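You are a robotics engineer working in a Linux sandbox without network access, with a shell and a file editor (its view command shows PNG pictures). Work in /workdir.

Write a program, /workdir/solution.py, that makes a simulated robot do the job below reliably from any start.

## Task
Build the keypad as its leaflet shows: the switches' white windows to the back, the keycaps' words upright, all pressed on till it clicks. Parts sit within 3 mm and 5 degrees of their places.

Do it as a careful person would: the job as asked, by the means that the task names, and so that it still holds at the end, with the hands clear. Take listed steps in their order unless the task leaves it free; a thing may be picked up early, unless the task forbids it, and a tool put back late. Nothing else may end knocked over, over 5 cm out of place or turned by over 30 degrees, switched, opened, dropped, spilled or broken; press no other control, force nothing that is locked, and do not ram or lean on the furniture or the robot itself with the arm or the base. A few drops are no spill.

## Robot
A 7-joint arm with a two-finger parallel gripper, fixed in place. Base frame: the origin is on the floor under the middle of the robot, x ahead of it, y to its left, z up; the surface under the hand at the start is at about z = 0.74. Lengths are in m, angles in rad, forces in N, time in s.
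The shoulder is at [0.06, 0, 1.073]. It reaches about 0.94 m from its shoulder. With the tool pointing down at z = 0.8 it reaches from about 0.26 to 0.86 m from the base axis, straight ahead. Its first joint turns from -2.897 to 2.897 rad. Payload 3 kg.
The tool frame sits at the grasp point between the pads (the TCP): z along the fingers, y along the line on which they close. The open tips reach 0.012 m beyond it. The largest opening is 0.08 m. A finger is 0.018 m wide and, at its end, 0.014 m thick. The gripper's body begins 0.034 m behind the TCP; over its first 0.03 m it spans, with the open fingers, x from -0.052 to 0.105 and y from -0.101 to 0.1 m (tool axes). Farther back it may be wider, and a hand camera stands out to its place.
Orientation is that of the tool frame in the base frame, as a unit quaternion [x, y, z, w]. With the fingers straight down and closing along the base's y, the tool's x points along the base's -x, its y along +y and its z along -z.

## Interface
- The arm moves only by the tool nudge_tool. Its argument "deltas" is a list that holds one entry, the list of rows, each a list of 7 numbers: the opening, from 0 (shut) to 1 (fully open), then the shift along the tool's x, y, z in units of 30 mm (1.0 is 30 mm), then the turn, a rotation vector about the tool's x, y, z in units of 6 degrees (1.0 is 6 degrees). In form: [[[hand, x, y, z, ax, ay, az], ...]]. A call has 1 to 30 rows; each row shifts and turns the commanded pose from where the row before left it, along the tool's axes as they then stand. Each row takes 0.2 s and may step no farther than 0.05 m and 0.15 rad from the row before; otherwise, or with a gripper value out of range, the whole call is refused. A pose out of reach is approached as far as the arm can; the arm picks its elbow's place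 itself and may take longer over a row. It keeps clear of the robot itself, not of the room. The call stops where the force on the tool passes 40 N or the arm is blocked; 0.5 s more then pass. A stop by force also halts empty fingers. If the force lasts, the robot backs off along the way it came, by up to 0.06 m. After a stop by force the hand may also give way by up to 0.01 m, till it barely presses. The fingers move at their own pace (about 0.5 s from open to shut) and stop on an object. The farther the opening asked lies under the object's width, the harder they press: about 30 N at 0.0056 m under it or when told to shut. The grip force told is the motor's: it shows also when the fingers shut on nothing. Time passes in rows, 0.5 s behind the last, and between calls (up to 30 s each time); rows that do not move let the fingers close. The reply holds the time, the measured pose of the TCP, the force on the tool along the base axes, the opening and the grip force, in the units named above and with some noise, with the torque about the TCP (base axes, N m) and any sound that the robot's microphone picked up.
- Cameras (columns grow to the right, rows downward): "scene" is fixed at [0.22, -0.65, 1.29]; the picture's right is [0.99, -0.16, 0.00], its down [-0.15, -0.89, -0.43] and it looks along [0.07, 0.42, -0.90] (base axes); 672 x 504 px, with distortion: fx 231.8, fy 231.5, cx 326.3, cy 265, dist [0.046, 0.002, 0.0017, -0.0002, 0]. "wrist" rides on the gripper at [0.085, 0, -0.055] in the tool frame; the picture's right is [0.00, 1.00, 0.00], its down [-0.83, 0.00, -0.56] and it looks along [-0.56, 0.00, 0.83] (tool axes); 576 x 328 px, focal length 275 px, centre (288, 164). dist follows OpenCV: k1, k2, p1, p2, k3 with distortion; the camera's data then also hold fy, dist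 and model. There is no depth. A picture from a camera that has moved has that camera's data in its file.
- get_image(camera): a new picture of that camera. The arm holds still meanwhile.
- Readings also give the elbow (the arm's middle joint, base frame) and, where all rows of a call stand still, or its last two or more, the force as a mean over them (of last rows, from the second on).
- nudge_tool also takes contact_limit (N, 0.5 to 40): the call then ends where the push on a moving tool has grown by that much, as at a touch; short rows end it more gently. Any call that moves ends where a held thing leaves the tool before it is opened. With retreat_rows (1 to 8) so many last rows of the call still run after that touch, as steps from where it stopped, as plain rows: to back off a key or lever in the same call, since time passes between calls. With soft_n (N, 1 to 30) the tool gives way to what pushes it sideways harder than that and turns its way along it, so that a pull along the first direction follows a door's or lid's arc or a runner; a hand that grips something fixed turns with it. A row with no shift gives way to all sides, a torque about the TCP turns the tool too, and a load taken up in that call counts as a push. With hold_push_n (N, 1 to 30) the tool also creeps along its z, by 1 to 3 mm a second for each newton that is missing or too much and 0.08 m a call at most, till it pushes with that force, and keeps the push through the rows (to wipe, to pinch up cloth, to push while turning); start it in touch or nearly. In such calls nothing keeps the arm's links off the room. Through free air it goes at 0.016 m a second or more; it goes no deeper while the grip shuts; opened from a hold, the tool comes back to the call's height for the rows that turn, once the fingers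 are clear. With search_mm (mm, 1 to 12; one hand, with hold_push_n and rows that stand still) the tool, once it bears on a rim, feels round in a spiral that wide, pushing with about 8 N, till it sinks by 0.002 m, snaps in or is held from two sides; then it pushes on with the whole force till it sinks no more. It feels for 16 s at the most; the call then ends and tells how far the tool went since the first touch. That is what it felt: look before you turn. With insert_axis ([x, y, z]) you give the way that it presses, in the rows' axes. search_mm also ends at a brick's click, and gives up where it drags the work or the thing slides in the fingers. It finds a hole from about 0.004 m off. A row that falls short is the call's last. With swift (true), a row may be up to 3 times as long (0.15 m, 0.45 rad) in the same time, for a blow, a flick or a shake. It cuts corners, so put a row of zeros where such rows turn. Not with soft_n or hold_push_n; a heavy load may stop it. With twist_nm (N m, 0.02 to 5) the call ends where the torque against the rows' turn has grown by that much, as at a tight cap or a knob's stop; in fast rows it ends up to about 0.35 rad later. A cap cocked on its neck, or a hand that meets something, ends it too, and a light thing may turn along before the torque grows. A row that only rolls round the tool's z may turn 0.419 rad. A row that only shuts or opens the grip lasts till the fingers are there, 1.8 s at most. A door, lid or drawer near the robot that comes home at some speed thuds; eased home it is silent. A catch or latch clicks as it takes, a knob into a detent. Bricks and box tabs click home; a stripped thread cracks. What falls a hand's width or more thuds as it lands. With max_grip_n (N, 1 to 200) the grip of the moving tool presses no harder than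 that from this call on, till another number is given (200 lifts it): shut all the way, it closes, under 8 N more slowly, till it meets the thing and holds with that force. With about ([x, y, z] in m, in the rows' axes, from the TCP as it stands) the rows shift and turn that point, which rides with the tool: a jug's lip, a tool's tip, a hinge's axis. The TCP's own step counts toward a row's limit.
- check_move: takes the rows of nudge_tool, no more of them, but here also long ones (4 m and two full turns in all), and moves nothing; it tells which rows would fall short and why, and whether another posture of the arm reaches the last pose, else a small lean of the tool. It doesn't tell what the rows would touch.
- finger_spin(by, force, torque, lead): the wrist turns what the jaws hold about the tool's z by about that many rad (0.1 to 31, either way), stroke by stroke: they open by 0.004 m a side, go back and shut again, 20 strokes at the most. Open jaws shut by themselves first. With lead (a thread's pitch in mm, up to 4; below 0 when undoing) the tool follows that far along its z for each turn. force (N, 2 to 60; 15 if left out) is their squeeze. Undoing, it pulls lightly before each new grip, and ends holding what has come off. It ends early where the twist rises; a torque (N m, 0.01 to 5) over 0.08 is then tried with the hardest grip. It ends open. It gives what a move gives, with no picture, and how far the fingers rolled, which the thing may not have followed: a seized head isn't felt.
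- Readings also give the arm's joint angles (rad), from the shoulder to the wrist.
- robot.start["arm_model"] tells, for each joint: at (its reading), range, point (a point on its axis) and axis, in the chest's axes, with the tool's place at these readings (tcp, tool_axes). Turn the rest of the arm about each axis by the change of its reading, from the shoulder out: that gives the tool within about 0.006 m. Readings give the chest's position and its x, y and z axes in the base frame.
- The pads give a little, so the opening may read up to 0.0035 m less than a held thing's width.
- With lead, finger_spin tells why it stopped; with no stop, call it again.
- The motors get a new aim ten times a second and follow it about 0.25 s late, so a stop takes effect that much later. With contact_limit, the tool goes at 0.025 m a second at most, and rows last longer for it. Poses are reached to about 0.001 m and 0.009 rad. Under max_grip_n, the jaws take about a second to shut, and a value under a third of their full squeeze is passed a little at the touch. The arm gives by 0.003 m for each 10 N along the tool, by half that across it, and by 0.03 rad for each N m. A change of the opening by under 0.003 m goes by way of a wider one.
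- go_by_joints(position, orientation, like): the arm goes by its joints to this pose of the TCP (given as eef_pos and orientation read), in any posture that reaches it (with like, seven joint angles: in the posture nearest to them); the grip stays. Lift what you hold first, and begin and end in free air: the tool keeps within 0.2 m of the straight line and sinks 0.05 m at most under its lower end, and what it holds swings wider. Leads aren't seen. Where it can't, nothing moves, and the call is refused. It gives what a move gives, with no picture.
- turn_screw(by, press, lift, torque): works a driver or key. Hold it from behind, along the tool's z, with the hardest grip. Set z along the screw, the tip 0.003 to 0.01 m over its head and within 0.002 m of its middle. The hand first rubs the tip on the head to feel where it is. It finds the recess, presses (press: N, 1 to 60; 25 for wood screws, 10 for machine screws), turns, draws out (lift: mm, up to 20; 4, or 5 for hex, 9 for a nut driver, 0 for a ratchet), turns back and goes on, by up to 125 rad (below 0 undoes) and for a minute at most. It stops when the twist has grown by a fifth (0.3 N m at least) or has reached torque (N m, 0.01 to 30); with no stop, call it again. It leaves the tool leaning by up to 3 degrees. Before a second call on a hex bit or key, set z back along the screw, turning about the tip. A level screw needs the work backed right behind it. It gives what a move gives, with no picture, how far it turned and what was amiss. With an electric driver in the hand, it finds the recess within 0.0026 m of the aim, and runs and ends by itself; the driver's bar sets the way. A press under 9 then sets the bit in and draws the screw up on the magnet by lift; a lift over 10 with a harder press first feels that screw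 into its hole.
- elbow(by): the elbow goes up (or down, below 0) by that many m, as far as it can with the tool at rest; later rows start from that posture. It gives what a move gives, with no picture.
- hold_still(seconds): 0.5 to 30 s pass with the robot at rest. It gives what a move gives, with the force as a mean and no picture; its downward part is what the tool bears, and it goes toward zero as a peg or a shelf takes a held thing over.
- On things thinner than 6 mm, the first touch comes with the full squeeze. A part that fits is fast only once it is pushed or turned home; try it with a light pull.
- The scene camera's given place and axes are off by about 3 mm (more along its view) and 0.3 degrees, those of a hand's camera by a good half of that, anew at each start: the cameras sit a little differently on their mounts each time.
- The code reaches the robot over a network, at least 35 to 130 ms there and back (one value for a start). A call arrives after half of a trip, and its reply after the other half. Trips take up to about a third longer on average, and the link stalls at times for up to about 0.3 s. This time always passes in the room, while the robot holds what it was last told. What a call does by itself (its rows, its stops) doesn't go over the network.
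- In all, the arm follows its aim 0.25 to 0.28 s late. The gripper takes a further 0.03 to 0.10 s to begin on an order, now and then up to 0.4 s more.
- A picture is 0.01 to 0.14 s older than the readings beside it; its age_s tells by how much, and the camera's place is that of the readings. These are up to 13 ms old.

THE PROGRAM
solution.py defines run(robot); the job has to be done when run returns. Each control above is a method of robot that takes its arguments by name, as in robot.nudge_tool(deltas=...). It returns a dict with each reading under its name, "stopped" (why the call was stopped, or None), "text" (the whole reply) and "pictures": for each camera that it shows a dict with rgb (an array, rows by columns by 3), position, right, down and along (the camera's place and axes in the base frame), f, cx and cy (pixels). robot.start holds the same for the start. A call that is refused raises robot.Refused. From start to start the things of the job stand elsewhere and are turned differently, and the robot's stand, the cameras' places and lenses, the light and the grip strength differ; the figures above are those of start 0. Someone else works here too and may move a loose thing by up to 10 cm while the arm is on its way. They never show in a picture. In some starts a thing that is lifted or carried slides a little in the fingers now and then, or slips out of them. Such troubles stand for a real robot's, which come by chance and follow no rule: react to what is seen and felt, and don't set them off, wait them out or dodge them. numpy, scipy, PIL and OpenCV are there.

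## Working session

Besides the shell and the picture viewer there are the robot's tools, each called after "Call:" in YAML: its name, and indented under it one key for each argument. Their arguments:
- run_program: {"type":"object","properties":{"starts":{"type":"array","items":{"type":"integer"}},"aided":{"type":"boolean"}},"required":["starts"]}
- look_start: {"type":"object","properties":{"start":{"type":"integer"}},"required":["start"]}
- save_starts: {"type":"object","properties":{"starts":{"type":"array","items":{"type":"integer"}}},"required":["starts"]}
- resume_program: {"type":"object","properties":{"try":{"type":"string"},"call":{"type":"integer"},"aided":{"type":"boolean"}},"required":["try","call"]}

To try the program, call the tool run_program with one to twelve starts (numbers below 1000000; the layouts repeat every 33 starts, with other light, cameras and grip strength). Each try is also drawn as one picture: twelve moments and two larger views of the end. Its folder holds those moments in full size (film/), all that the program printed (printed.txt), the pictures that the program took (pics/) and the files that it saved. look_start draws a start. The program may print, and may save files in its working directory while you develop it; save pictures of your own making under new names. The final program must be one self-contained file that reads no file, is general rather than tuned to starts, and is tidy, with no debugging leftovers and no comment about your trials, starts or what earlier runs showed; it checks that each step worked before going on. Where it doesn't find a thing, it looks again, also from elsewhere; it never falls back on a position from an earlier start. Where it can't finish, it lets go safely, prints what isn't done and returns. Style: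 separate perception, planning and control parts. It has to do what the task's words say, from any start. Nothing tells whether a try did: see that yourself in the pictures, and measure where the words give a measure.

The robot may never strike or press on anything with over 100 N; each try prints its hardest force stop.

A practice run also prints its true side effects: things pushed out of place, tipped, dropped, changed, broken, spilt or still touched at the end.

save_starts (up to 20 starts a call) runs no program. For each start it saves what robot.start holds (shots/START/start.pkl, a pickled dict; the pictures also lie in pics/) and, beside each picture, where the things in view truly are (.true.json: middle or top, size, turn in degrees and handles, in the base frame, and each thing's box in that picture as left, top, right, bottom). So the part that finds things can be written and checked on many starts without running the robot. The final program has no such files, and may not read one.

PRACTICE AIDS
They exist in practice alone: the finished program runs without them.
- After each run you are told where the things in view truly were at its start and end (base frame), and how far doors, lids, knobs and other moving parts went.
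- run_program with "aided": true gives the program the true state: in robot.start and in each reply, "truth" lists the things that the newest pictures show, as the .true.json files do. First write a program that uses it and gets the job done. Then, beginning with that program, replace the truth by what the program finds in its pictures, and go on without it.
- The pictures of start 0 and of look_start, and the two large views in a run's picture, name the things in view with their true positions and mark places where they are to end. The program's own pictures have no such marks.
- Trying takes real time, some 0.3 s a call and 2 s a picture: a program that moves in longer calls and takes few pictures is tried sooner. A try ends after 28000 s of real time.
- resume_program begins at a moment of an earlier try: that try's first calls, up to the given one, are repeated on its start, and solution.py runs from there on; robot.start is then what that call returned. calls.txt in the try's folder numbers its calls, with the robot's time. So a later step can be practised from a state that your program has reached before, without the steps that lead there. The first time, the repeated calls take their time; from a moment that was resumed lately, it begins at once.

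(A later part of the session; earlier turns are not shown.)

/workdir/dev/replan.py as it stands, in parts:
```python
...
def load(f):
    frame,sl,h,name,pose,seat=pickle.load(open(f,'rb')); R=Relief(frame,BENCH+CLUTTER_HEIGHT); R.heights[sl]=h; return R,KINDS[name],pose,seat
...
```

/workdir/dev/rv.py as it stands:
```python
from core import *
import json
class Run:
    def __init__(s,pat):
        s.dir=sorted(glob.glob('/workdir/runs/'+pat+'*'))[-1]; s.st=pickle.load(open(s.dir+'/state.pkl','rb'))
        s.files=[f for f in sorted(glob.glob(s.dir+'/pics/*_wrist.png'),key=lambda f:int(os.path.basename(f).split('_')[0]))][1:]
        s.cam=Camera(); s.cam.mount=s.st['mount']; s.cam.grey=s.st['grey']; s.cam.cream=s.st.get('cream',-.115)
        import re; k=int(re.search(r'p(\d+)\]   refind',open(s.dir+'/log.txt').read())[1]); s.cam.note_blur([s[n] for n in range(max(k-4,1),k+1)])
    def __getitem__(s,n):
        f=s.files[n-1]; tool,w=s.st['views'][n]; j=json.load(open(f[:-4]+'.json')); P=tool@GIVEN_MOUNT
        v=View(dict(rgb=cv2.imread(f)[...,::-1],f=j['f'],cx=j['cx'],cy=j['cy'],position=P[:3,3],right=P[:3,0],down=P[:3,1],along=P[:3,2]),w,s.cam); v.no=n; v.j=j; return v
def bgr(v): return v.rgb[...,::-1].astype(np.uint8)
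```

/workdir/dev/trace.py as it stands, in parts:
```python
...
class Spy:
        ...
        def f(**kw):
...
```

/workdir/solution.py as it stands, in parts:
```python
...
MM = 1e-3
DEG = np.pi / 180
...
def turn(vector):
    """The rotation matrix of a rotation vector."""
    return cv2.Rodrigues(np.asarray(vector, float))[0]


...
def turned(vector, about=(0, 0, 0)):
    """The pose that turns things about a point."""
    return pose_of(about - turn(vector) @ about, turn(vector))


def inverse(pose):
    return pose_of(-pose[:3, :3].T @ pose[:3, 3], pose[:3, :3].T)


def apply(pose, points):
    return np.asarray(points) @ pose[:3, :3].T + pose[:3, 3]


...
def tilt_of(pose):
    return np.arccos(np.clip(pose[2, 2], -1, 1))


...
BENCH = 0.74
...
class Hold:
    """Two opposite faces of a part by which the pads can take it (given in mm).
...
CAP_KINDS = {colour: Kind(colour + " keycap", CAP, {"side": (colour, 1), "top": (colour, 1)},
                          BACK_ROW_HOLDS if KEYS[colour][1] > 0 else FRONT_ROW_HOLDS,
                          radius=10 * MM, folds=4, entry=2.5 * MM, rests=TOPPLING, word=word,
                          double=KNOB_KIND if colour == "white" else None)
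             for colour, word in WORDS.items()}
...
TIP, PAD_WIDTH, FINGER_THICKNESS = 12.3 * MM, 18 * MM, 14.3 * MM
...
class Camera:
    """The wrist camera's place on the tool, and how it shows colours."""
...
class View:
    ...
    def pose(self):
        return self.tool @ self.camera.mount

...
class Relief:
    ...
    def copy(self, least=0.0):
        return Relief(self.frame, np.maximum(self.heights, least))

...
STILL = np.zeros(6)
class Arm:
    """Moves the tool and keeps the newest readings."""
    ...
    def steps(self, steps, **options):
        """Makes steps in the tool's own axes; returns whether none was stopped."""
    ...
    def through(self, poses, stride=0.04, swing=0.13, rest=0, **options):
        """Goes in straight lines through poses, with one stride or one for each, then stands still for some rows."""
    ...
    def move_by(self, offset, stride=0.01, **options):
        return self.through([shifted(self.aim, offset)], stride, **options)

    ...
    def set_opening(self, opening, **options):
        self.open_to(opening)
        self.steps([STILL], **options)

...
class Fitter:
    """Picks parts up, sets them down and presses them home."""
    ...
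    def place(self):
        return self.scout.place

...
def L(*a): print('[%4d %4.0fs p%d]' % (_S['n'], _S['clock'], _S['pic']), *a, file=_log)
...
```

```bash
cd /workdir; cat src/55_scout.py src/42_place.py; sed -n 1,173p src/10_geom.py | grep -E "^def |^class |    def "
```

```text
@dataclass
class Sighting:
    kind: Kind
    fit: Fit
    views: list


class Scout:
    """Takes the camera round to find the keypad and the parts."""

    SURVEY = [(0.17, -0.26, 15), (-0.04, -0.26, 15), (-0.24, -0.24, 15), (-0.24, -0.02, 0), (-0.04, -0.02, 0), (0.17, -0.02, 0)]
    AROUND_KEYPAD = [(90, 10, 0.17, 25), (0, 34, 0.15, 0), (90, 40, 0.13, 0), (180, 34, 0.15, 0), (180, 10, 0.17, 25)]
    AT_KEYPAD = [(90, 38, 0.125, 0), (90, 8, 0.15, 20), (90, 22, 0.135, 0)]

    def __init__(self, arm):
        self.arm, self.kinematics = arm, arm.kinematics
        self.place = None
        self.overview, self.close_ups, self.leads = [], [], {}
        self.latest = self.tidy = None        # the keypad's pose and views of it: the newest, and those of the last finished step
        self.other_ways = itertools.cycle([(0.1, -0.08, 60), (-0.12, 0.05, 120), (0, 0.05, 90)])

    def look_from(self, pose):
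        self.arm.straighten(self.place.airspace())
        self.arm.open_to(FULL_OPENING)
        self.arm.travel(self.place.airspace(), pose)
        return self.arm.picture()

    def look_at(self, target, facing, slant, height, pitch=0.0):
        """A view of a target from as near to a facing (against the keypad's x) as the arm manages; all angles in degrees."""
        facings = heading(self.place.keypad[:3, 0]) + (facing + np.array([0, 15, -15, 30, -30, 50, -50, 75, -75])) * DEG
        poses = np.array([viewpoint(target, facing, slant * DEG, height, pitch * DEG) for facing in facings])
        good = self.kinematics.solve(poses)[1] & (self.place.airspace().gaps(poses, hand_points(FULL_OPENING)) > 0)
        return [self.look_from(poses[good.argmax()])] if good.any() else []

    def seek_keypad(self, shape):
        """Looks down on the bench from high above till the keypad shows; goes gently, as there may be walls."""
        middle, best = bench_bearing(self.arm.picture("scene"), self.kinematics.shoulder), Fit(np.eye(4))
        for distance, height in ((0.42, 1.02), (0.34, 1.02), (0.52, 1.06)):
            for bearing in middle + np.array([0, -20, 20, -40]) * DEG:
                target = self.kinematics.from_polar(bearing, distance, height, 0, 0, 0)
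                self.arm.through(self.kinematics.sweep(self.arm.pose, target), rest=3, contact_limit=6)
                fit = find_base(self.arm.picture(), shape)
                if fit.score > best.score and np.hypot(*fit.pose[:2, 3]) < 0.85:
                    best = fit
                if best.score > 0.62:
                    return best.pose
            if best.score > 0.5:
                return best.pose
        raise Mishap("the keypad's base is not to be seen")

    def look_over(self, right=0.0, back=0.0, facing=90):
        """Takes a new overview of the bench."""
        self.overview = [view for x, y, pitch in self.SURVEY
                         for view in self.look_at(apply(self.place.frame, (x + right, y + back, 0)), facing, 0, 0.29, pitch)]
        self.leads = {}

    def look_at_keypad(self, specs):
        return [view for spec in specs for view in self.look_at(self.place.keypad[:3, 3], *spec)]

    def get_bearings(self):
        """Finds the base, calibrates the camera on it and surveys the bench."""
        camera = self.arm.camera
        camera.mount = GIVEN_MOUNT
        self.place = Workplace(self.seek_keypad(BASE))
        views = self.look_at_keypad(self.AROUND_KEYPAD)
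        if not views:
            raise Mishap("the base is out of reach")
        camera.note_blur(views)
        fit = refind(BASE, self.place.keypad, views, np.repeat([2 * MM, 3e-3], 3))
        if fit.score < 0.55:
            raise Mishap("the base does not show where it was seen")
        place = self.place = Workplace(fit.pose)
        self.look_over()
        camera.note_colours(self.overview[:3], self.overview[-3:])
        place.note_floor(self.overview, place.bounds, 0)
        place.note_tall(find_leaflet(self.overview[3:], place.frame))
        self.take_stock()
        self.tidy = self.latest

    def take_stock(self):
        """Checks where the keypad is, and marks what is known in the newest views."""
        place = self.place
        views = self.look_at_keypad(self.AT_KEYPAD[:2])
        if not self.follow_keypad(views, place.done):
            self.regain_keypad(views)
            views = self.look_at_keypad(self.AT_KEYPAD[:2])
        for view in self.overview:
            view.ignored = view.covered(place.fixtures)
        self.latest, self.close_ups = (place.keypad, views), []
        if self.tidy:
            for view, earlier in zip(views, self.tidy[1]):
                view.ignored = ~changes(view, place.keypad, earlier, self.tidy[0])
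                self.close_ups.append(view)

    def survey(self, *way):
        self.look_over(*way)
        self.take_stock()
        self.place.note_floor(self.overview, self.place.bounds, 0)

    def note_progress(self):
        self.place.done += 1
        if not STEPS[self.place.done - 1].kind.small:
            with suppress(Mishap):
                self.survey()
        self.tidy, self.close_ups = self.latest, []

    def follow_keypad(self, views, count, least_change=0.0, hiding=()):
        """Brings the pose of the keypad, so many steps on, up to date; returns whether the views show it."""
        place = self.place
        if not views:
            return False
        fit = fit_shape(keypad_shape(count), place.keypad, views, (6, 4, 3, 2, 1.5), ON_LEVEL, hiding=hiding)
        change = np.linalg.norm(step_between(place.keypad, fit.pose)[[0, 1, 5]] * (1, 1, 0.07))
        shown = fit.score > 0.3 + 0.1 * ramp(change, 0.7 * MM, 2 * MM)
        if shown and change > least_change:
            place.keypad = fit.pose
        return shown

    def regain_keypad(self, views):
        """Finds the keypad again if it has been moved; if it is only covered, its pose stays."""
        place, shape = self.place, keypad_shape(self.place.done)
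        rough = [fit for fit in (find_base(view, shape) for view in views + self.overview)
                 if fit.score > 0.3 and np.linalg.norm(fit.pose[:3, 3] - place.keypad[:3, 3]) < 0.2]
        for pose in [fit.pose for fit in sorted(rough, key=lambda fit: -fit.score)[:3]] + [place.keypad]:
            views = self.look_at(pose[:3, 3], *self.AT_KEYPAD[2])
            fit = refind(shape, pose, views) if views else Fit(pose)
            if fit.score > 0.48:
                place.keypad = fit.pose
                return

    def inspect(self, steps, count):
        """Looks at the keypad, so many steps on, from more sides if in doubt; returns how far some steps' parts are from home."""
        views, rises = [], np.full(len(steps), np.inf)
        for specs in (self.AT_KEYPAD[:2], self.AT_KEYPAD[2:]):
            views += self.look_at_keypad(specs)
            if self.follow_keypad(views, count):
                rises = np.array([rise_of(step, self.place.keypad, count, views) for step in steps])
                if (rises < SEAT_PLAY).all():
                    break
        self.latest = self.place.keypad, views
        return rises

    def shows_in_seat(self, step):
        """Whether the last survey showed the next step's part standing in its seat, turned the right way."""
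        fit = self.close_ups and fit_at_seat(step, self.place.keypad, self.place.done + 1, self.close_ups)
        return bool(fit) and conviction(step.kind, fit, self.close_ups) > 0.6

    def leads_for(self, kind):
        """The places, likeliest first, at which the last survey showed something like a part of this kind."""
        if kind not in self.leads:
            grid = level_grid(self.place.frame, (-0.56, 0.4), (-0.34, 0.4), kind.radius / 5)
            found = spots(kind, self.overview, grid, np.array([6, 11, 16]) * MM)
            leads = [spot for strength, spot in found if strength > 0.1 and not self.place.is_walled(spot)]
            leads.sort(key=lambda spot: (self.place.is_aside(spot), kind.small and self.place.is_outlying(spot)))
            self.leads[kind] = leads[:sum(step.kind is kind for step in STEPS) + 4]
        return self.leads[kind]

    def examine(self, kind, lead, least_belief, close_ups=()):
        """Looks closely at a place from several sides, adding to close-ups of the keypad; a sighting if such a part lies there."""
        place, views, reach = self.place, list(close_ups), (3.5 if kind.small else 2.6) * kind.radius
        for last in (False, False, False, True)[bool(views):]:
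            pose = plan_view(self.kinematics, place.airspace(), lead, kind.small, [heading(-view.tool[:3, 0]) for view in views])
            if pose is None:
                return None
            view = self.look_from(pose)
            view.ignored = view.covered(place.fixtures) & ~view.covered([(kind.envelope, pose_of(lead))] if close_ups else [])
            views.append(view)
            grid = level_grid(pose_of((*lead[:2], BENCH)), (-reach, reach), (-reach, reach), kind.radius / 10)
            rises = lead[2] - BENCH + (np.arange(-12, 13, 2) * MM if len(views) > 1 else np.zeros(1))
            near = [(strength - 0.1 * np.hypot(*(spot - lead)[:2]) / kind.radius, spot)
                    for strength, spot in spots(kind, views, grid, np.maximum(rises, 4 * MM))]
            if not near:
                return None
            lead = max(near, key=lambda pair: pair[0])[1]
            if len(views) > 1:
                fit = locate(kind, views, lead, place.fixtures[:1])
                belief = -1 if place.is_fitted(fit.pose) else conviction(kind, fit, views)
                if belief > 1 or belief > least_belief and last and not place.is_aside(lead):
                    place.note_floor(views, fit.pose[:3, 3], kind.radius + 0.06, [(kind.shape, fit.pose)])
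                    return Sighting(kind, fit, views)
                if belief < 0:
                    return None
        return None

    def find_stray(self, kind, least_belief):
        """A sighting of a part that has come to lie on or by the keypad since the last step was done."""
        views, self.close_ups = self.close_ups, []
        grid = level_grid(pose_of((*self.place.keypad[:2, 3], BENCH), self.place.keypad[:3, :3]), (-0.12, 0.12), (-0.07, 0.07), kind.radius / 10)
        sightings = (self.examine(kind, lead, least_belief, views) for _, lead in spots(kind, views, grid, np.arange(6, 58, 3) * MM)[:2])
        return next(filter(None, sightings), None)

    def find(self, kind):
        """Follows the leads, and surveys the bench from elsewhere when they run out."""
        for again, least_belief in enumerate((0.6, 0.5, 0.35)):
            if again:
                self.survey(*next(self.other_ways))
            sighting, leads = self.find_stray(kind, least_belief), self.leads_for(kind)
            while leads and not sighting:
                sighting = self.examine(kind, leads.pop(0), least_belief)
            if sighting:
                return sighting
        raise Mishap(f"no {kind.name} is to be seen")

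    def expect(self, kind, place):
        self.leads_for(kind).insert(0, place)


class Workplace:
    """What is known of the bench: the keypad and its progress, the floor round it and what stands tall."""

    TRAVEL_LEVEL = BENCH + 55 * MM

    def __init__(self, keypad):
        self.keypad, self.done = keypad, 0
        self.frame = pose_of((*keypad[:2, 3], BENCH), keypad[:3, :3])
        self.bounds = apply(self.frame, [(-0.7, -0.36, 0), (0.6, 0.5, 0)])
        self.floor = Relief(self.frame, BENCH + CLUTTER_HEIGHT)
        self.tall = Relief(self.frame, BENCH)
        self.leaflet = None

    @property
    def fixtures(self):
        return [(keypad_shape(self.done), self.keypad)] + [(LEAFLET, self.leaflet)] * (self.leaflet is not None)

    def seat(self, step):
        return self.keypad @ step.seat

    def is_fitted(self, pose):
        """Whether a pose is that of a small part already put in."""
        return any(step.kind.small and np.linalg.norm((self.seat(step) - pose)[:3, 3]) < 6 * MM for step in STEPS[:self.done])

    def is_walled(self, point):
        """Whether a point is over the leaflet or over something else that stands tall."""
        return self.tall.under(point) > BENCH + LOW_CLUTTER + 1 * MM

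    def is_outlying(self, point):
        """Whether a point may be beyond the edge of the bench."""
        return self.tall.under(point) > BENCH + LOW_CLUTTER / 2

    def is_aside(self, point):
        """Whether a point is so far to the right that what lies there may belong to the next workplace."""
        return apply(inverse(self.frame), point)[0] > 0.3

    def note_floor(self, views, points, margin, without=()):
        """Brings the floor round some points up to date."""
        slices, places = self.floor.window(points, margin)
        heights = floor_heights(views, places, [*without, self.fixtures[0]])
        self.floor.heights[slices] = np.where(np.isnan(heights), self.floor.heights[slices], heights)

    def note_tall(self, leaflet):
        """Keeps the hand off the leaflet, off whatever stands in line with it, and off walls beside the bench."""
        self.leaflet = leaflet
        slices, places = self.floor.window(apply(self.frame, [(-1, -1, 0), (1, 1, 0)]), 0)
        covered = self.floor.heights > BENCH + 1 * MM
        wide = cv2.morphologyEx(np.uint8(covered), cv2.MORPH_OPEN, np.ones((70, 70))) > 0
        behind = apply(inverse(leaflet), places)[..., 1]
        regions = ndimage.label(wide)[0]
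        self.tall.heights[wide] = BENCH + np.maximum(behind * LEAFLET_SLOPE, LOW_CLUTTER * (regions == regions[0, 0]))[wide]
        shown = np.flatnonzero((self.floor.heights < BENCH + 1 * MM).sum(1) > 30)
        self.tall.heights[:shown[0]] = self.tall.heights[shown[-1]:] = BENCH + 1
        self.tall.add(LEAFLET, leaflet, 1 * MM)

    def obstacles(self, clutter=CLUTTER_HEIGHT):
        """The relief of everything, with things of unknown height taken to be so high."""
        floor = np.where(self.floor.heights > BENCH + CLUTTER_HEIGHT - 1 * MM, BENCH + clutter, self.floor.heights)
        return self.tall.copy(floor).add(*self.fixtures[0])

    def airspace(self):
        return self.tall.copy(self.TRAVEL_LEVEL)
def pose_of(position=(0, 0, 0), axes=None):
def turn(vector):
def turn_vector(axes):
def turn_between(direction, other):
def turned(vector, about=(0, 0, 0)):
def inverse(pose):
def apply(pose, points):
def shifted(pose, offset):
def stepped(pose, step):
def step_between(pose, other):
def unit(vector):
def ramp(values, zero, one):
def heading(vector):
def wrapped(angle):
def tilt_of(pose):
def levelled(pose):
def square(width, depth=None, at=(0, 0)):
def circle(diameter, at=(0, 0), count=16):
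def rounded(width, depth, radius):
class Solid:
    def __init__(self, material, outline, bottom, top=None, top_outline=None):
    def moved(self, offset):
class Shape:
    def __init__(self, solids, spacing=1.0):
    def cast(self, eye, rays):
    def clearance(self, points):
    def patches(self, spacing):
```

```bash
cd /workdir; sed -n 597,602p runs/056_start77/calls.txt; grep -n "" runs/056_start77/joints.txt | sed -n '120,130p' | cut -c1-120
cat > /tmp/x1.py <<'EOF'
_STOP, _TRIES = 16, 2
for c in ('blue','yellow','green','red'):
    CAP_KINDS[c].holds = [Hold(18, 18, -5.5, -1, tips=(-2.8,)), Hold(18, 18, -5.5, -1, yaw=90)]
_lg = Fitter.let_go
def _let_go(self):
    arm = self.arm
    if arm.pose[2, 3] < BENCH + 0.04: return _lg(self)
    R = self.place.keypad[:3, :3]; p0 = arm.pose[:3, 3].copy()
    def T(t): L('    ', t, (arm.pose[:3, 3] - p0) @ R * 1e3, 'F', arm.force @ R, 'w %.1f' % (arm.width * 1e3))
    arm.steps([STILL] * 3); T('before')
    arm.set_opening(arm.width + self.ROOM); T('opened')
    arm.steps([STILL] * 3); T('still')
    self.held = None
    for k in range(4):
        arm.move_by(1.5 * MM * Z, rest=2); T('up')
    arm.move_by(20 * MM * Z, 6 * MM)
Fitter.let_go = _let_go
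EOF
python dev/resume.py 053_start77 12 /tmp/x1.py; python -m py_compile solution.py
```

```text
597 1096.1 s get_image
598 1098.4 s nudge_tool
599 1098.4 s get_image
600 1108.3 s nudge_tool
601 1108.4 s get_image
602 1115.1 s nudge_tool
120:155 nudge_tool 1 1090.1 [0.575, -0.2103, 0.785] [-0.251, 0.531, -0.124, 2.176, 0.152, 0.435, 1.077] [0.2806, -0.0691
121:156 nudge_tool 5 1091.7 [0.575, -0.2099, 0.8097] [-0.237, 0.471, -0.14, 2.19, 0.14, 0.482, 1.087] [0.269, -0.0623, 1
122:157 nudge_tool 19 1096.1 [0.5463, -0.2539, 0.8215] [-0.648, 0.429, 0.157, 2.222, -0.14, 0.496, -0.377] [0.2309, -0.1
123:159 nudge_tool 8 1098.4 [0.5982, -0.2537, 0.8213] [-0.492, 0.658, 0.098, 1.747, -0.223, 1.075, -0.255] [0.2923, -0.1
124:161 nudge_tool 30 1108.3 [0.71, -0.4696, 0.8114] [-0.791, 1.34, 0.469, 0.625, -0.489, 1.244, -3.021] [0.3145, -0.205
125:163 nudge_tool 30 1115.1 [0.703, -0.4643, 0.8405] [-0.684, 1.136, 0.117, 0.866, -0.113, 1.141, 0.033] [0.3166, -0.19
126:165 nudge_tool 10 1121.5 [0.7506, -0.5003, 0.7824] [-0.546, 1.316, -0.119, 0.808, -0.164, 0.663, 0.667] [0.3362, -0.
127:167 nudge_tool 2 1122.5 [0.7517, -0.4995, 0.7761] [-0.546, 1.337, -0.119, 0.785, -0.162, 0.667, 0.668] [0.3349, -0.1
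128:168 nudge_tool 12 1125.5 [0.7516, -0.4997, 0.7558] [-0.552, 1.414, -0.12, 0.696, -0.157, 0.679, 0.668] [0.332, -0.17
129:169 nudge_tool 1 1126.7 [0.7516, -0.4997, 0.7559] [-0.552, 1.414, -0.12, 0.696, -0.157, 0.679, 0.668] [0.332, -0.177
130:170 nudge_tool 5 1128.2 [0.7512, -0.5002, 0.7816] [-0.545, 1.323, -0.122, 0.799, -0.159, 0.667, 0.665] [0.3361, -0.1
```

Call:
resume_program:
  try: "056_start77"
  call: 599

```text
start 77: the program ran to its end; ended at 1434 s after 189 calls; force stops 0; side effects: none; picture: runs/057_start77/film.png
truly, at the start (base frame, m): keypad board middle [0.68, 0.048, 0.751], turned -159.0 degrees; switch plate middle [0.759, -0.254, 0.754], turned -90.0 degrees; key switch middle [0.788, -0.111, 0.749], turned -9.0 degrees; red keycap middle [0.562, -0.46, 0.751], turned -74.0 degrees; key switch middle [0.466, -0.244, 0.749], turned 131.0 degrees; green keycap middle [0.397, -0.349, 0.745], turned 15.0 degrees; key switch middle [0.385, -0.215, 0.749], turned 93.0 degrees; yellow keycap middle [0.35, -0.312, 0.745], turned 169.0 degrees; key switch middle [0.655, -0.142, 0.749], turned -2.0 degrees; blue keycap middle [0.751, -0.5, 0.745], turned -63.0 degrees; key switch middle [0.784, -0.047, 0.749], turned -164.0 degrees; white keycap middle [0.657, -0.48, 0.751], turned -69.0 degrees; key switch middle [0.599, -0.148, 0.749], turned -172.0 degrees; purple keycap middle [0.713, -0.478, 0.745], turned 9.0 degrees; key switch middle [0.474, -0.184, 0.749], turned 38.0 degrees; orange keycap middle [0.683, -0.521, 0.751], turned 104.0 degrees
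truly, at the end (base frame, m): keypad board middle [0.564, -0.253, 0.769], turned -91.0 degrees; switch plate middle [0.564, -0.253, 0.764], turned -91.0 degrees; red keycap middle [0.549, -0.199, 0.779], turned -92.0 degrees; green keycap middle [0.549, -0.221, 0.779], turned -91.0 degrees; yellow keycap middle [0.548, -0.243, 0.779], turned -92.0 degrees; blue keycap middle [0.548, -0.265, 0.779], turned -91.0 degrees; white keycap middle [0.581, -0.211, 0.781], turned -91.0 degrees; purple keycap middle [0.58, -0.233, 0.779], turned -91.0 degrees; orange keycap middle [0.58, -0.255, 0.781], turned -91.0 degrees; knurled knob middle [0.491, -0.318, 0.748], turned -48.0 degrees; knurled knob middle [0.719, -0.364, 0.748], turned 91.0 degrees; keypad base middle [0.564, -0.253, 0.756], turned -91.0 degrees; plate rest middle [0.715, -0.255, 0.747], turned -90.0 degrees; switch rack middle [0.635, -0.07, 0.746], turned -90.0 degrees; keycap board middle [0.602, -0.451, 0.743], turned -88.0 degrees; keypad leaflet middle [0.924, -0.255, 0.873], turned -90.0 degrees
The keypad is built.
```

```bash
cd /workdir; grep -E "STEP|creep|HEARD|picked|MISHAP|let go|grasp|before|opened|still| up |seated|SEARCH|PRESS" runs/057_start77/log.txt | cut -c1-420 | head -80
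```

```text
[  17 1127s p8] STEP blue keycap real 140
[  21 1143s p10]   grasp rest 0 hold 0 r 0.853 twist 152 lean 24 pitch 24 askew 0 open 7.0 tip [ 5.48 -0.81]
[  30 1163s p11]   picked w 17.0 off [ 0.05  0.   -0.04]
[  33 1171s p11]   let go [ 349.  -433.2  755.7] yaw -90.1 tilt 155.6 F [ 0.3 -0.5  1. ]
[  39 1184s p13]   grasp MOUNTS hold 0 r 0.520 twist -34 lean 0 pitch 0 askew 0 open 7.0 tip [ 0.  -2.8]
[  45 1198s p14]   picked w 17.2 off [0.38 0.   0.57]
[  60 1217s p15]    HEARD snap [0.5439, -0.2665, 0.7895]
[  60 1217s p15]   creep -0.4,-0.2,2.4(0,0,0.3) 0.0,-0.1,2.1(-1,0,0.0) 0.2,-0.1,1.6(-0,0,0.4) 0.3,0.2,0.3(0,0,-0.1)
[  62 1219s p15]   creep 0.3,0.2,0.3(-0,-0,2.3) 0.4,0.2,0.2(-1,-1,4.6)
[  63 1220s p15]      before [0. 0. 0.] F [-0.52 -1.26  4.84] w 17.2
[  64 1222s p15]      opened [ 0.3 -0.5  0.1] F [ 0.39 -2.22  2.01] w 20.1
[  65 1223s p15]      still [ 0.3 -0.5  0.1] F [ 0.18 -1.42  1.32] w 20.1
[  66 1224s p15]      up [-0.1 -0.2  0.5] F [ 1.6  -2.42  1.14] w 20.1
[  67 1226s p15]      up [-1.  -0.3  1.5] F [ 0.22 -0.76 -0.07] w 20.3
[  68 1227s p15]      up [-0.9 -0.3  2.7] F [0.34 0.06 0.54] w 20.5
[  69 1228s p15]      up [-1.  -0.5  3.8] F [-0.07 -0.17  0.05] w 20.5
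[  74 1236s p17]   seated blue keycap 0.3 ov 0.78 kp [ 559.8 -253.7  752. ] yaw -90.2 tilt 0.0
[  74 1236s p17] STEP yellow keycap real 207
[  78 1246s p19]   grasp MOUNTS hold 0 r 0.425 twist 37 lean 0 pitch 0 askew 0 open 7.0 tip [ 0.  -2.8]
[  87 1264s p20]   picked w 17.5 off [0.53 0.   0.06]
[  97 1280s p21]    HEARD snap [0.544, -0.2436, 0.789]
[  97 1280s p21]   creep 0.1,-0.1,3.4(-0,-0,-0.1) -0.8,-0.3,2.3(0,0,0.4) -0.6,-0.1,1.4(1,1,0.6) -0.2,0.2,0.3(1,1,0.9)
[  98 1282s p21]   creep -0.2,0.2,0.3(0,0,3.0)
[  99 1283s p21]      before [0. 0. 0.] F [ 0.58 -0.14  2.73] w 17.5
[ 100 1284s p21]      opened [-0.   0.5  0.3] F [0.37 0.02 4.4 ] w 21.4
[ 101 1285s p21]      still [-0.1  0.5  0.1] F [0.02 1.15 4.26] w 21.8
[ 102 1286s p21]      up [-0.1  0.4  0.2] F [0.83 3.34 0.64] w 21.7
[ 103 1287s p21]      up [-0.2  0.3  0.4] F [ 0.8   3.37 -1.6 ] w 21.7
[ 104 1288s p21]      up [-0.2 -0.2  3.9] F [-0.03  2.24  0.59] w 21.5
[ 105 1290s p21]      up [ 0.2 -0.5  5.2] F [0.11 2.11 1.02] w 21.4
[ 110 1297s p23]   seated yellow keycap 0.6 ov 0.91 kp [ 562.  -253.1  752. ] yaw -91.0 tilt 0.0
[ 110 1297s p23] STEP green keycap real 251
[ 114 1308s p25]   grasp MOUNTS hold 0 r 0.485 twist 61 lean 0 pitch 0 askew 0 open 7.0 tip [ 0.  -2.8]
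[ 121 1325s p26]   picked w 17.5 off [ 0.24  0.   -0.43]
[ 135 1346s p27]    HEARD snap [0.5465, -0.2218, 0.7885]
[ 135 1346s p27]   creep 0.5,0.1,3.4(0,-1,0.8) 0.5,-0.2,2.3(-0,-1,0.8) 0.4,-0.2,1.5(-1,-0,0.1) 0.4,-0.2,1.5(-0,0,0.2) 0.6,-0.2,0.3(0,-1,1.9)
[ 137 1349s p27]   creep 0.5,-0.2,0.3(3,0,2.3) 0.7,-0.1,0.2(0,-1,5.5)
[ 138 1350s p27]      before [0. 0. 0.] F [ 0.26 -1.34  4.81] w 17.5
[ 139 1352s p27]      opened [-0.4  -0.11  0.5 ] F [-0.8  -0.93  1.12] w 21.3
[ 140 1353s p27]      still [-0.3  -0.11  0.5 ] F [-1.75 -0.61  0.87] w 21.3
[ 141 1354s p27]      up [-0.3  -0.11  0.5 ] F [-1.6  -0.62  1.3 ] w 21.3
[ 142 1355s p27]      up [-0.3  -0.11  0.5 ] F [-0.52  0.01  0.25] w 21.3
[ 143 1356s p27]      up [-0.3  -0.11  0.6 ] F [ 0.63  0.64 -2.38] w 21.4
[ 144 1357s p27]      up [-0.7  -0.01  1.9 ] F [ 0.62 -0.31 -5.14] w 21.3
[ 149 1365s p29]   seated green keycap 0.8 ov 0.87 kp [ 563.6 -252.8  752. ] yaw -91.3 tilt 0.0
[ 149 1365s p29] STEP red keycap real 305
[ 153 1376s p31]   grasp MOUNTS hold 0 r 0.681 twist -32 lean 0 pitch 0 askew 0 open 7.0 tip [ 0.  -2.8]
[ 162 1393s p32]   picked w 17.6 off [-0.27  0.    0.1 ]
[ 173 1409s p33]   creep -0.7,0.4,3.3(0,0,-0.1) -0.2,0.2,1.8(0,-0,1.3) -0.2,0.2,1.9(1,-0,0.5) -0.1,0.1,1.2(1,-1,0.9) 0.1,0.1,0.7(1,-0,1.5)
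[ 174 1410s p33]    HEARD snap [0.5492, -0.1985, 0.7885]
[ 176 1412s p33]   creep 0.4,0.2,-0.3(1,-2,1.0) 0.4,0.1,-0.3(-0,-1,2.9) 0.4,0.1,-0.3(0,-2,5.0)
[ 177 1414s p33]      before [0. 0. 0.] F [-0.06 -1.45  4.94] w 17.6
[ 178 1415s p33]      opened [ 0.12 -0.7   0.8 ] F [-0.09 -1.62  1.31] w 21.1
[ 179 1416s p33]      still [ 0.12 -0.7   0.8 ] F [-0.27 -2.35  2.18] w 21.4
[ 180 1418s p33]      up [-0.18 -0.7  -0.  ] F [-0.47 -4.51  3.71] w 20.5
[ 181 1419s p33]      up [-0.09 -0.5   0.5 ] F [ 0.24 -2.7   2.07] w 21.1
[ 182 1420s p33]      up [-0.4  -0.11  2.3 ] F [-0.12 -1.75  1.12] w 21.3
[ 183 1421s p33]      up [-0.29 -0.31  3.2 ] F [ 0.13 -0.6  -0.03] w 21.3
[ 188 1430s p35]   seated red keycap 0.1 ov 0.94 kp [ 563.6 -252.9  752. ] yaw -91.3 tilt 0.0
```

```bash
cd /workdir; sed -n 695,700p runs/057_start77/calls.txt; cat > dev/exp_head.py <<'EOF'

np.set_printoptions(suppress=True, linewidth=200, precision=2)
class A(Arm):
    def __init__(s, robot, hand=0.0):
        s.robot = robot; s.camera = Camera(); s.hand = hand; s.sounds = ''; s.take(robot.start); s.aim = s.pose; s.p0 = s.pose[:3, 3].copy(); s.R = np.eye(3)
    def take(s, r):
        s.last = r; return Arm.take(s, r)
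    def T(s, t=''):
        print('%-9s' % t, '%.1f' % s.last['clock'], (s.pose[:3, 3] - s.p0) @ s.R * 1e3, 'F', s.force @ s.R, 'w %.1f' % (s.width * 1e3), 'g', s.last['grip_force'], s.sounds); s.sounds = ''
EOF
cat > /tmp/e.py <<'EOF'
def run(robot):
    a = A(robot); a.R = turn(Z * -90.2 * DEG); front = -a.R[:, 1]
    a.steps([STILL] * 3); a.T('before')
    a.steps([STILL] * 4, max_grip_n=1); a.T('weak')
    a.steps([STILL] * 4); a.T('weak')
    for k in range(2):
        a.move_by(0.5 * MM * front, rest=3); a.T('front')
    for k in range(9):
        a.move_by(0.8 * MM * Z, rest=3); a.T('up')
    a.move_by(10 * MM * Z, rest=3); a.T('up')
EOF
cat src/*.py dev/exp_head.py /tmp/e.py > solution.py
```

```text
695 1279.2 s nudge_tool
696 1280.5 s nudge_tool
697 1281.7 s nudge_tool
698 1282.8 s nudge_tool
699 1283.8 s nudge_tool
700 1285.0 s nudge_tool
```

Call:
resume_program:
  try: "057_start77"
  call: 697

```text
start 77: the program ran to its end; ended at 1302 s after 15 calls; force stops 0; side effects: none; picture: runs/058_start77/film.png
truly, at the start (base frame, m): keypad board middle [0.68, 0.048, 0.751], turned -159.0 degrees; switch plate middle [0.759, -0.254, 0.754], turned -90.0 degrees; key switch middle [0.788, -0.111, 0.749], turned -9.0 degrees; red keycap middle [0.562, -0.46, 0.751], turned -74.0 degrees; key switch middle [0.466, -0.244, 0.749], turned 131.0 degrees; green keycap middle [0.397, -0.349, 0.745], turned 15.0 degrees; key switch middle [0.385, -0.215, 0.749], turned 93.0 degrees; yellow keycap middle [0.35, -0.312, 0.745], turned 169.0 degrees; key switch middle [0.655, -0.142, 0.749], turned -2.0 degrees; blue keycap middle [0.751, -0.5, 0.745], turned -63.0 degrees; key switch middle [0.784, -0.047, 0.749], turned -164.0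 degrees; white keycap middle [0.657, -0.48, 0.751], turned -69.0 degrees; key switch middle [0.599, -0.148, 0.749], turned -172.0 degrees; purple keycap middle [0.713, -0.478, 0.745], turned 9.0 degrees; key switch middle [0.474, -0.184, 0.749], turned 38.0 degrees; orange keycap middle [0.683, -0.521, 0.751], turned 104.0 degrees
truly, at the end (base frame, m): keypad board middle [0.559, -0.254, 0.769], turned -90.0 degrees; switch plate middle [0.559, -0.254, 0.764], turned -90.0 degrees; red keycap middle [0.562, -0.46, 0.751], turned -74.0 degrees; key switch middle [0.543, -0.266, 0.768], turned -89.0 degrees; green keycap middle [0.397, -0.349, 0.745], turned 15.0 degrees; yellow keycap middle [0.543, -0.244, 0.779], turned -90.0 degrees; blue keycap middle [0.543, -0.266, 0.779], turned -90.0 degrees; key switch middle [0.575, -0.211, 0.768], turned -90.0 degrees; white keycap middle [0.575, -0.211, 0.779], turned -90.0 degrees; key switch middle [0.575, -0.233, 0.768], turned -90.0 degrees; purple keycap middle [0.575, -0.233, 0.779], turned -90.0 degrees; key switch middle [0.575, -0.255, 0.768], turned -90.0 degrees; orange keycap middle [0.575, -0.255, 0.779], turned -90.0 degrees; knurled knob middle [0.491, -0.318, 0.748], turned -48.0 degrees; knurled knob middle [0.719, -0.364, 0.748], turned 91.0 degrees; keypad base middle [0.559, -0.254, 0.756], turned -90.0 degrees
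before    1282.3 [0.1 0.  0. ] F [ 0.07 -0.29  3.07] w 17.4 g 18.0 
weak      1283.7 [0. 0. 0.] F [ 0.08 -0.65  3.13] w 17.8 g 3.6 
weak      1285.0 [0. 0. 0.] F [-0.18 -0.43  3.32] w 17.8 g 3.8 
front     1286.4 [0. 0. 0.] F [ 0.11 -0.6   2.98] w 17.8 g 3.7 
front     1287.8 [ 0.  -0.1  0. ] F [-0.09  2.51  2.71] w 17.8 g 3.3 
up        1289.7 [ 0.  -0.2  0.1] F [0.62 3.53 0.06] w 17.8 g 3.5 
up        1291.0 [ 0.1 -0.2  0.1] F [0.14 3.38 0.29] w 17.8 g 4.2 
up        1292.4 [ 0.1 -0.3  0.2] F [ 0.98  4.12 -2.18] w 17.8 g 3.5 
up        1293.8 [-0.1 -0.7  0.7] F [ 1.06  2.93 -3.62] w 17.8 g 2.9 
up        1295.2 [-0.2 -0.6  2. ] F [ 0.97  1.75 -3.15] w 17.8 g 3.4 
up        1297.1 [ 0.3 -0.4  4.5] F [ 0.12 -0.45  3.26] w 15.5 g 5.9 
up        1298.5 [ 0.4 -0.6  4.8] F [0.11 2.66 1.95] w 15.9 g 3.3 
up        1299.9 [ 0.2 -0.7  5.7] F [-0.09  2.43  1.23] w 15.5 g 1.9 
up        1301.2 [ 0.1 -0.5  5.9] F [-0.08  1.14  0.93] w 15.7 g 1.6 
up        1302.3 [ 0.11 -2.   11.8 ] F [-0.6  0.4  1.2] w 0.0 g 7.1
```

```bash
cd /workdir; cat > /tmp/e.py <<'EOF'
def run(robot):
    a = A(robot); a.R = turn(Z * -90.2 * DEG); front = -a.R[:, 1]
    a.steps([STILL] * 3); a.T('before')
    a.set_opening(18.0 * MM); a.T('18.0')
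    a.steps([STILL] * 4); a.T('still')
    for k in range(7):
        a.move_by(0.8 * MM * Z, rest=3); a.T('up')
    a.move_by(10 * MM * Z, rest=3); a.T('up')
    print(a.last['text'])
EOF
cat src/*.py dev/exp_head.py /tmp/e.py > solution.py
```

```text
(no output)
```

Call:
resume_program:
  try: "057_start77"
  call: 697

```text
start 77: the program ran to its end; ended at 1296 s after 11 calls; force stops 0; side effects: none; picture: runs/059_start77/film.png
truly, at the start (base frame, m): keypad board middle [0.68, 0.048, 0.751], turned -159.0 degrees; switch plate middle [0.759, -0.254, 0.754], turned -90.0 degrees; key switch middle [0.788, -0.111, 0.749], turned -9.0 degrees; red keycap middle [0.562, -0.46, 0.751], turned -74.0 degrees; key switch middle [0.466, -0.244, 0.749], turned 131.0 degrees; green keycap middle [0.397, -0.349, 0.745], turned 15.0 degrees; key switch middle [0.385, -0.215, 0.749], turned 93.0 degrees; yellow keycap middle [0.35, -0.312, 0.745], turned 169.0 degrees; key switch middle [0.655, -0.142, 0.749], turned -2.0 degrees; blue keycap middle [0.751, -0.5, 0.745], turned -63.0 degrees; key switch middle [0.784, -0.047, 0.749], turned -164.0 degrees; white keycap middle [0.657, -0.48, 0.751], turned -69.0 degrees; key switch middle [0.599, -0.148, 0.749], turned -172.0 degrees; purple keycap middle [0.713, -0.478, 0.745], turned 9.0 degrees; key switch middle [0.474, -0.184, 0.749], turned 38.0 degrees; orange keycap middle [0.683, -0.521, 0.751], turned 104.0 degrees
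truly, at the end (base frame, m): keypad board middle [0.561, -0.253, 0.769], turned -90.0 degrees; switch plate middle [0.561, -0.253, 0.764], turned -90.0 degrees; key switch middle [0.545, -0.199, 0.768], turned -91.0 degrees; red keycap middle [0.562, -0.46, 0.751], turned -74.0 degrees; key switch middle [0.545, -0.265, 0.768], turned -90.0 degrees; green keycap middle [0.397, -0.349, 0.745], turned 15.0 degrees; yellow keycap middle [0.545, -0.243, 0.779], turned -90.0 degrees; key switch middle [0.545, -0.221, 0.768], turned -91.0 degrees; blue keycap middle [0.545, -0.265, 0.779], turned -90.0 degrees; white keycap middle [0.577, -0.211, 0.779], turned -90.0 degrees; key switch middle [0.577, -0.232, 0.768], turned -90.0 degrees; purple keycap middle [0.577, -0.232, 0.779], turned -90.0 degrees; key switch middle [0.577, -0.255, 0.768], turned -90.0 degrees; orange keycap middle [0.577, -0.255, 0.779], turned -90.0 degrees; knurled knob middle [0.491, -0.318, 0.748], turned -48.0 degrees; knurled knob middle [0.719, -0.364, 0.748], turned 91.0 degrees
before    1282.3 [0.1 0.  0. ] F [ 0.07 -0.29  3.07] w 17.4 g 18.0 
18.0      1283.6 [-0.1  0.9  0.5] F [ 0.78 -1.71  5.07] w 18.2 g 0.8 
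still     1285.0 [-0.2  1.   0.4] F [1.2  0.68 5.02] w 18.2 g 0.2 
up        1286.3 [-0.1  0.9  0.5] F [0.31 2.11 2.84] w 18.6 g 0.9 
up        1287.7 [-0.1  0.8  0.5] F [ 0.51  3.16 -0.22] w 18.7 g 1.8 
up        1289.1 [-0.1  0.7  0.5] F [0.43 3.1  0.26] w 18.7 g 1.3 
up        1290.5 [-0.2  0.7  0.9] F [ 0.71  3.52 -1.27] w 18.8 g 1.9 
up        1291.8 [-0.3  0.4  3.6] F [-0.01  2.59  0.12] w 18.6 g 1.2 
up        1293.2 [-0.3  0.6  3.6] F [0.03 1.33 0.61] w 18.4 g 0.5 
up        1294.6 [-0.   0.5  4.4] F [ 0.02 -0.03  0.4 ] w 18.3 g 0.1 
up        1296.1 [-0.4  0.3 14.6] F [0.04 0.08 0.  ] w 18.3 g 0.1 
clock: 1296.1
eef_pos: [0.5437, -0.2437, 0.8039]
orientation: [-0.705, 0.709, 0.001, -0.002]
force: [-0.9, 0.0, 0.6]
mean force: [0.08, -0.04, 0.0]
ft_torque: [0.02, -0.02, 0.02]
width: 0.0183
grip_force: 0.1
joint angles: [-0.869, 0.49, 0.37, 2.224, -0.379, 0.489, -1.765]
elbow: [0.2226, -0.1476, 1.316]
joints allow a turn about the tool's z of: [4.887, -2.269]
chest position: [0.0, -0.0002, 1.073]
chest axes: [[1.0, 0.0, 0.0], [0.0, 1.0, 0.0], [0.0, 0.0, 1.0]]
```

```bash
cd /workdir; cat > /tmp/e.py <<'EOF'
def run(robot):
    a = A(robot); a.R = turn(Z * -90.2 * DEG); front = -a.R[:, 1]
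    a.steps([STILL] * 3); a.T('before')
    for k in range(12):
        a.move_by(0.5 * MM * Z, rest=3); a.T('up')
    for k in range(14):
        a.move_by(-0.4 * MM * Z, rest=3); a.T('down')
EOF
cat src/*.py dev/exp_head.py /tmp/e.py > solution.py
```

```text
(no output)
```

Call:
resume_program:
  try: "057_start77"
  call: 697

```text
start 77: the program ran to its end; ended at 1318 s after 27 calls; force stops 0; side effects: kp cap yellow is still touched; kp cap purple is still touched; picture: runs/060_start77/film.png
truly, at the start (base frame, m): keypad board middle [0.68, 0.048, 0.751], turned -159.0 degrees; switch plate middle [0.759, -0.254, 0.754], turned -90.0 degrees; key switch middle [0.788, -0.111, 0.749], turned -9.0 degrees; red keycap middle [0.562, -0.46, 0.751], turned -74.0 degrees; key switch middle [0.466, -0.244, 0.749], turned 131.0 degrees; green keycap middle [0.397, -0.349, 0.745], turned 15.0 degrees; key switch middle [0.385, -0.215, 0.749], turned 93.0 degrees; yellow keycap middle [0.35, -0.312, 0.745], turned 169.0 degrees; key switch middle [0.655, -0.142, 0.749], turned -2.0 degrees; blue keycap middle [0.751, -0.5, 0.745], turned -63.0 degrees; key switch middle [0.784, -0.047, 0.749], turned -164.0 degrees; white keycap middle [0.657, -0.48, 0.751], turned -69.0 degrees; key switch middle [0.599, -0.148, 0.749], turned -172.0 degrees; purple keycap middle [0.713, -0.478, 0.745], turned 9.0 degrees; key switch middle [0.474, -0.184, 0.749], turned 38.0 degrees; orange keycap middle [0.683, -0.521, 0.751], turned 104.0 degrees
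truly, at the end (base frame, m): keypad board middle [0.56, -0.254, 0.769], turned -90.0 degrees; switch plate middle [0.559, -0.254, 0.764], turned -90.0 degrees; key switch middle [0.544, -0.2, 0.768], turned -91.0 degrees; red keycap middle [0.562, -0.46, 0.751], turned -74.0 degrees; key switch middle [0.543, -0.266, 0.768], turned -89.0 degrees; green keycap middle [0.397, -0.349, 0.745], turned 15.0 degrees; yellow keycap middle [0.544, -0.244, 0.78], turned -90.0 degrees; key switch middle [0.544, -0.222, 0.768], turned -91.0 degrees; blue keycap middle [0.543, -0.266, 0.779], turned -90.0 degrees; purple keycap middle [0.576, -0.233, 0.779], turned -90.0 degrees; key switch middle [0.576, -0.255, 0.768], turned -90.0 degrees; orange keycap middle [0.576, -0.255, 0.779], turned -90.0 degrees; knurled knob middle [0.491, -0.318, 0.748], turned -48.0 degrees; knurled knob middle [0.719, -0.364, 0.748], turned 91.0 degrees; keypad base middle [0.559, -0.254, 0.756], turned -90.0 degrees; plate rest middle [0.715, -0.255, 0.747], turned -90.0 degrees
before    1282.3 [0.1 0.  0. ] F [ 0.07 -0.29  3.07] w 17.4 g 18.0 
up        1283.7 [0.1 0.  0. ] F [ 0.05 -0.42  3.44] w 17.4 g 17.4 
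up        1285.0 [0.1 0.  0. ] F [ 0.04 -0.3   2.75] w 17.4 g 18.4 
up        1286.4 [0.1 0.  0. ] F [0.19 0.4  0.45] w 17.4 g 17.7 
up        1287.8 [0.1 0.  0.1] F [ 0.57  0.43 -2.3 ] w 17.4 g 18.3 
up        1289.2 [0.2 0.  0.1] F [ 0.53 -0.1  -3.  ] w 17.4 g 17.7 
up        1290.5 [0.2 0.  0.1] F [ 0.65  0.41 -3.45] w 17.4 g 18.2 
up        1291.9 [-0.9  0.1  2.6] F [ 0.38  0.11 -0.03] w 17.4 g 17.7 pop
up        1293.3 [-0.5 -0.   3.6] F [-0.04 -0.03 -0.09] w 17.4 g 18.2 
up        1294.7 [-0.5 -0.   3.6] F [-0.09 -0.35 -0.18] w 17.4 g 18.1 
up        1296.0 [0.2 0.4 3.4] F [-0.17 -0.01  0.11] w 17.4 g 17.7 
up        1297.4 [0.4 0.3 4.3] F [ 0.02 -0.23  0.32] w 17.4 g 17.8 
up        1298.8 [0.4 0.3 4.4] F [ 0.31 -0.11 -0.03] w 17.4 g 17.7 
down      1300.1 [0.4 0.3 4.4] F [ 0.04 -0.14 -0.2 ] w 17.4 g 18.1 
down      1301.5 [0.4 0.3 4.4] F [0.02 0.15 0.05] w 17.4 g 17.7 
down      1302.9 [0.4 0.3 4.4] F [-0.12  0.11  0.08] w 17.4 g 18.0 
down      1304.2 [0.3 0.3 3.4] F [ 0.16  0.21 -0.12] w 17.4 g 18.0 
down      1305.6 [0.3 0.3 3.3] F [ 0.23  0.13 -0.03] w 17.4 g 17.9 
down      1307.0 [0.2 0.2 2.5] F [ 0.04 -0.1  -0.08] w 17.4 g 18.2 
down      1308.4 [0.2 0.2 2.5] F [-0.05  0.07  0.02] w 17.4 g 17.5 
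down      1309.7 [-0.7  0.2  2.5] F [0.46 0.04 0.05] w 17.4 g 17.6 
down      1311.1 [-0.6 -0.   1.5] F [ 0.52 -0.05  0.32] w 17.4 g 17.6 
down      1312.5 [-0.3 -0.1  1.1] F [ 0.15 -0.06  0.96] w 17.4 g 18.1 
down      1313.9 [-0.   0.1  0. ] F [0.97 0.38 0.42] w 17.4 g 18.0 snap
down      1315.2 [-0.   0.2 -0.1] F [1.14 0.52 0.24] w 17.4 g 17.5 
down      1316.6 [-0.   0.1 -0.1] F [ 0.09 -0.13  0.16] w 17.4 g 17.5 
down      1318.0 [ 0.1  0.2 -0.2] F [-0.12 -0.19 -0.16] w 17.4 g 18.1
```

```bash
cd /workdir; python - <<'EOF'
import pickle
st=pickle.load(open('runs/057_start77/state.pkl','rb'))
print([(r['clock'],r.get('heard')) for k,kw,r in st['calls'] if r.get('heard')])
EOF
ls runs/057_start77/pics | tail -12; cat dev/v.py
```

```text
[(1216.8, 'snap'), (1280.5, 'snap'), (1346.2, 'snap'), (1410.0, 'snap')]
810_wrist.json
810_wrist.png
812_wrist.json
812_wrist.png
814_wrist.json
814_wrist.png
823_wrist.json
823_wrist.png
846_wrist.json
846_wrist.png
848_wrist.json
848_wrist.png
import sys; sys.path.insert(0,'/workdir/dev')
from rv import *
ims=[]
for a in sys.argv[2:]:
    pat,ns=a.split(':'); R=Run(pat)
    for n in ns.split(','):
        im=np.ascontiguousarray(((R[int(n)].rgb[::-1,::-1,::-1]/255)**.8*255).astype(np.uint8)); cv2.putText(im,pat[-2:]+':'+n,(3,14),0,.5,(0,0,255)); ims.append(im)
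tile(ims,int(sys.argv[1]))
```

```bash
cd /workdir; python - <<'EOF'
import cv2, numpy as np, glob
fs=sorted(glob.glob('runs/057_start77/pics/*_wrist.png'))
print([f[-13:-10] for f in fs[-22:]])
ims=[cv2.imread(f)[::-1,::-1] for f in (fs[-20],fs[-14],fs[-8],fs[-2])]
ims=[cv2.resize(i[90:250,120:440],None,fx=2.4,fy=2.4,interpolation=cv2.INTER_CUBIC) for i in ims]
cv2.imwrite('/tmp/a.png',np.vstack([np.hstack(ims[:2]),np.hstack(ims[2:])]))
EOF
```

```text
['697', '703', '729', '731', '733', '735', '737', '746', '766', '768', '770', '772', '774', '781', '806', '808', '810', '812', '814', '823', '846', '848']
```

View /tmp/a.png

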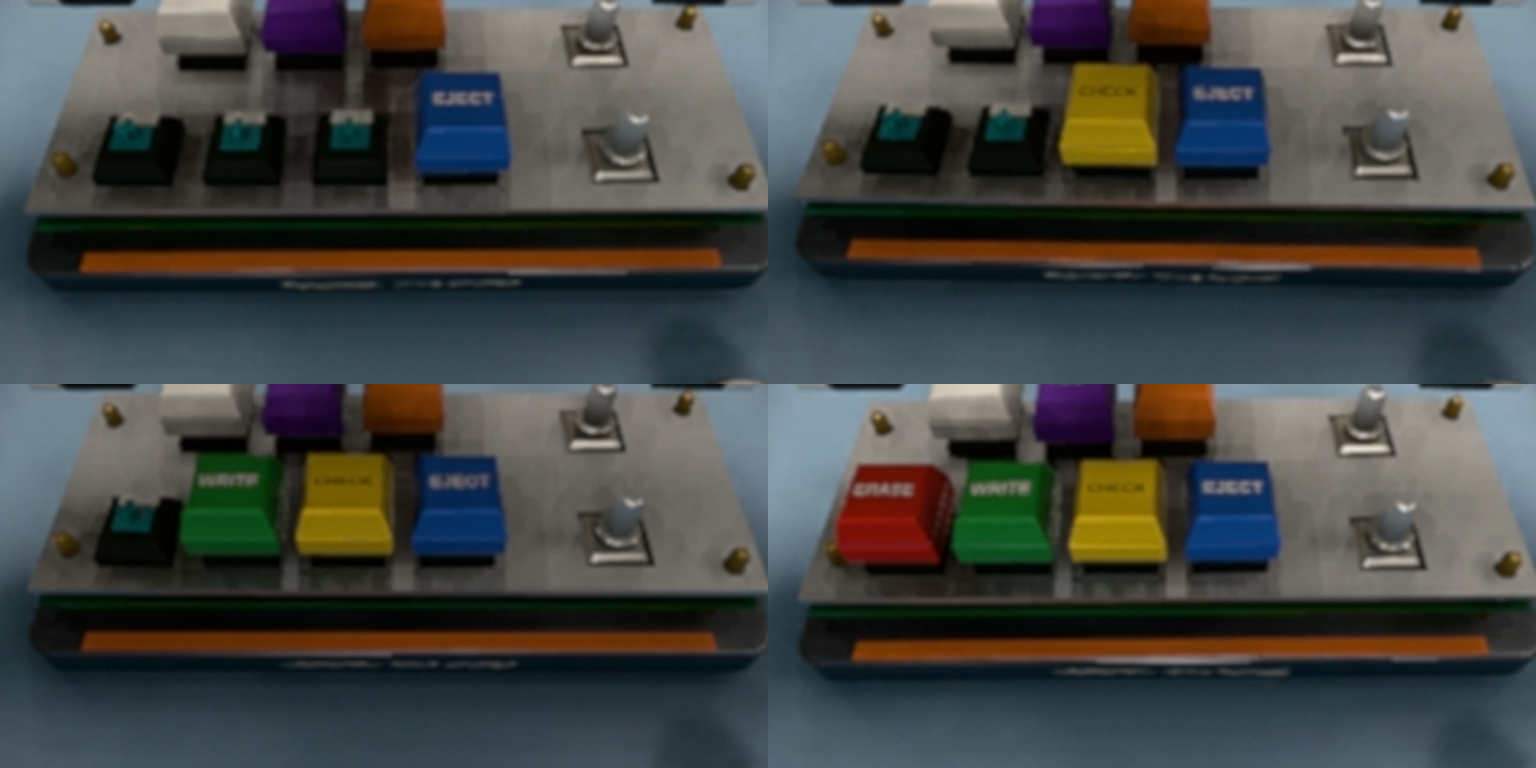

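```bash
cd /workdir; cat > /tmp/e.py <<'EOF'
def run(robot):
    a = A(robot); a.R = turn(Z * -90.2 * DEG); front = -a.R[:, 1]
    a.steps([STILL] * 3); a.T('before')
    a.steps([STILL] * 3, max_grip_n=1); a.T('weak')
    p0 = a.pose; pivot = p0[:3, 3] - TIP * Z + 9 * MM * front
    for k in range(1, 8):
        a.through([turned(a.R[:, 0] * 2 * k * DEG, pivot) @ p0], rest=3); a.T('roll %d' % (2 * k)); print('      tip', (apply(a.pose @ inverse(p0), pivot) - pivot) @ a.R * 1e3, 'tilt %.1f' % (180 - tilt_of(a.pose) / DEG))
    a.set_opening(a.width + 3.5 * MM); a.T('open')
    for k in range(4):
        a.move_by(1.5 * MM * Z, rest=3); a.T('up')
    a.move_by(10 * MM * Z, rest=3); a.T('up')
EOF
cat src/*.py dev/exp_head.py /tmp/e.py > solution.py
```

```text
(no output)
```

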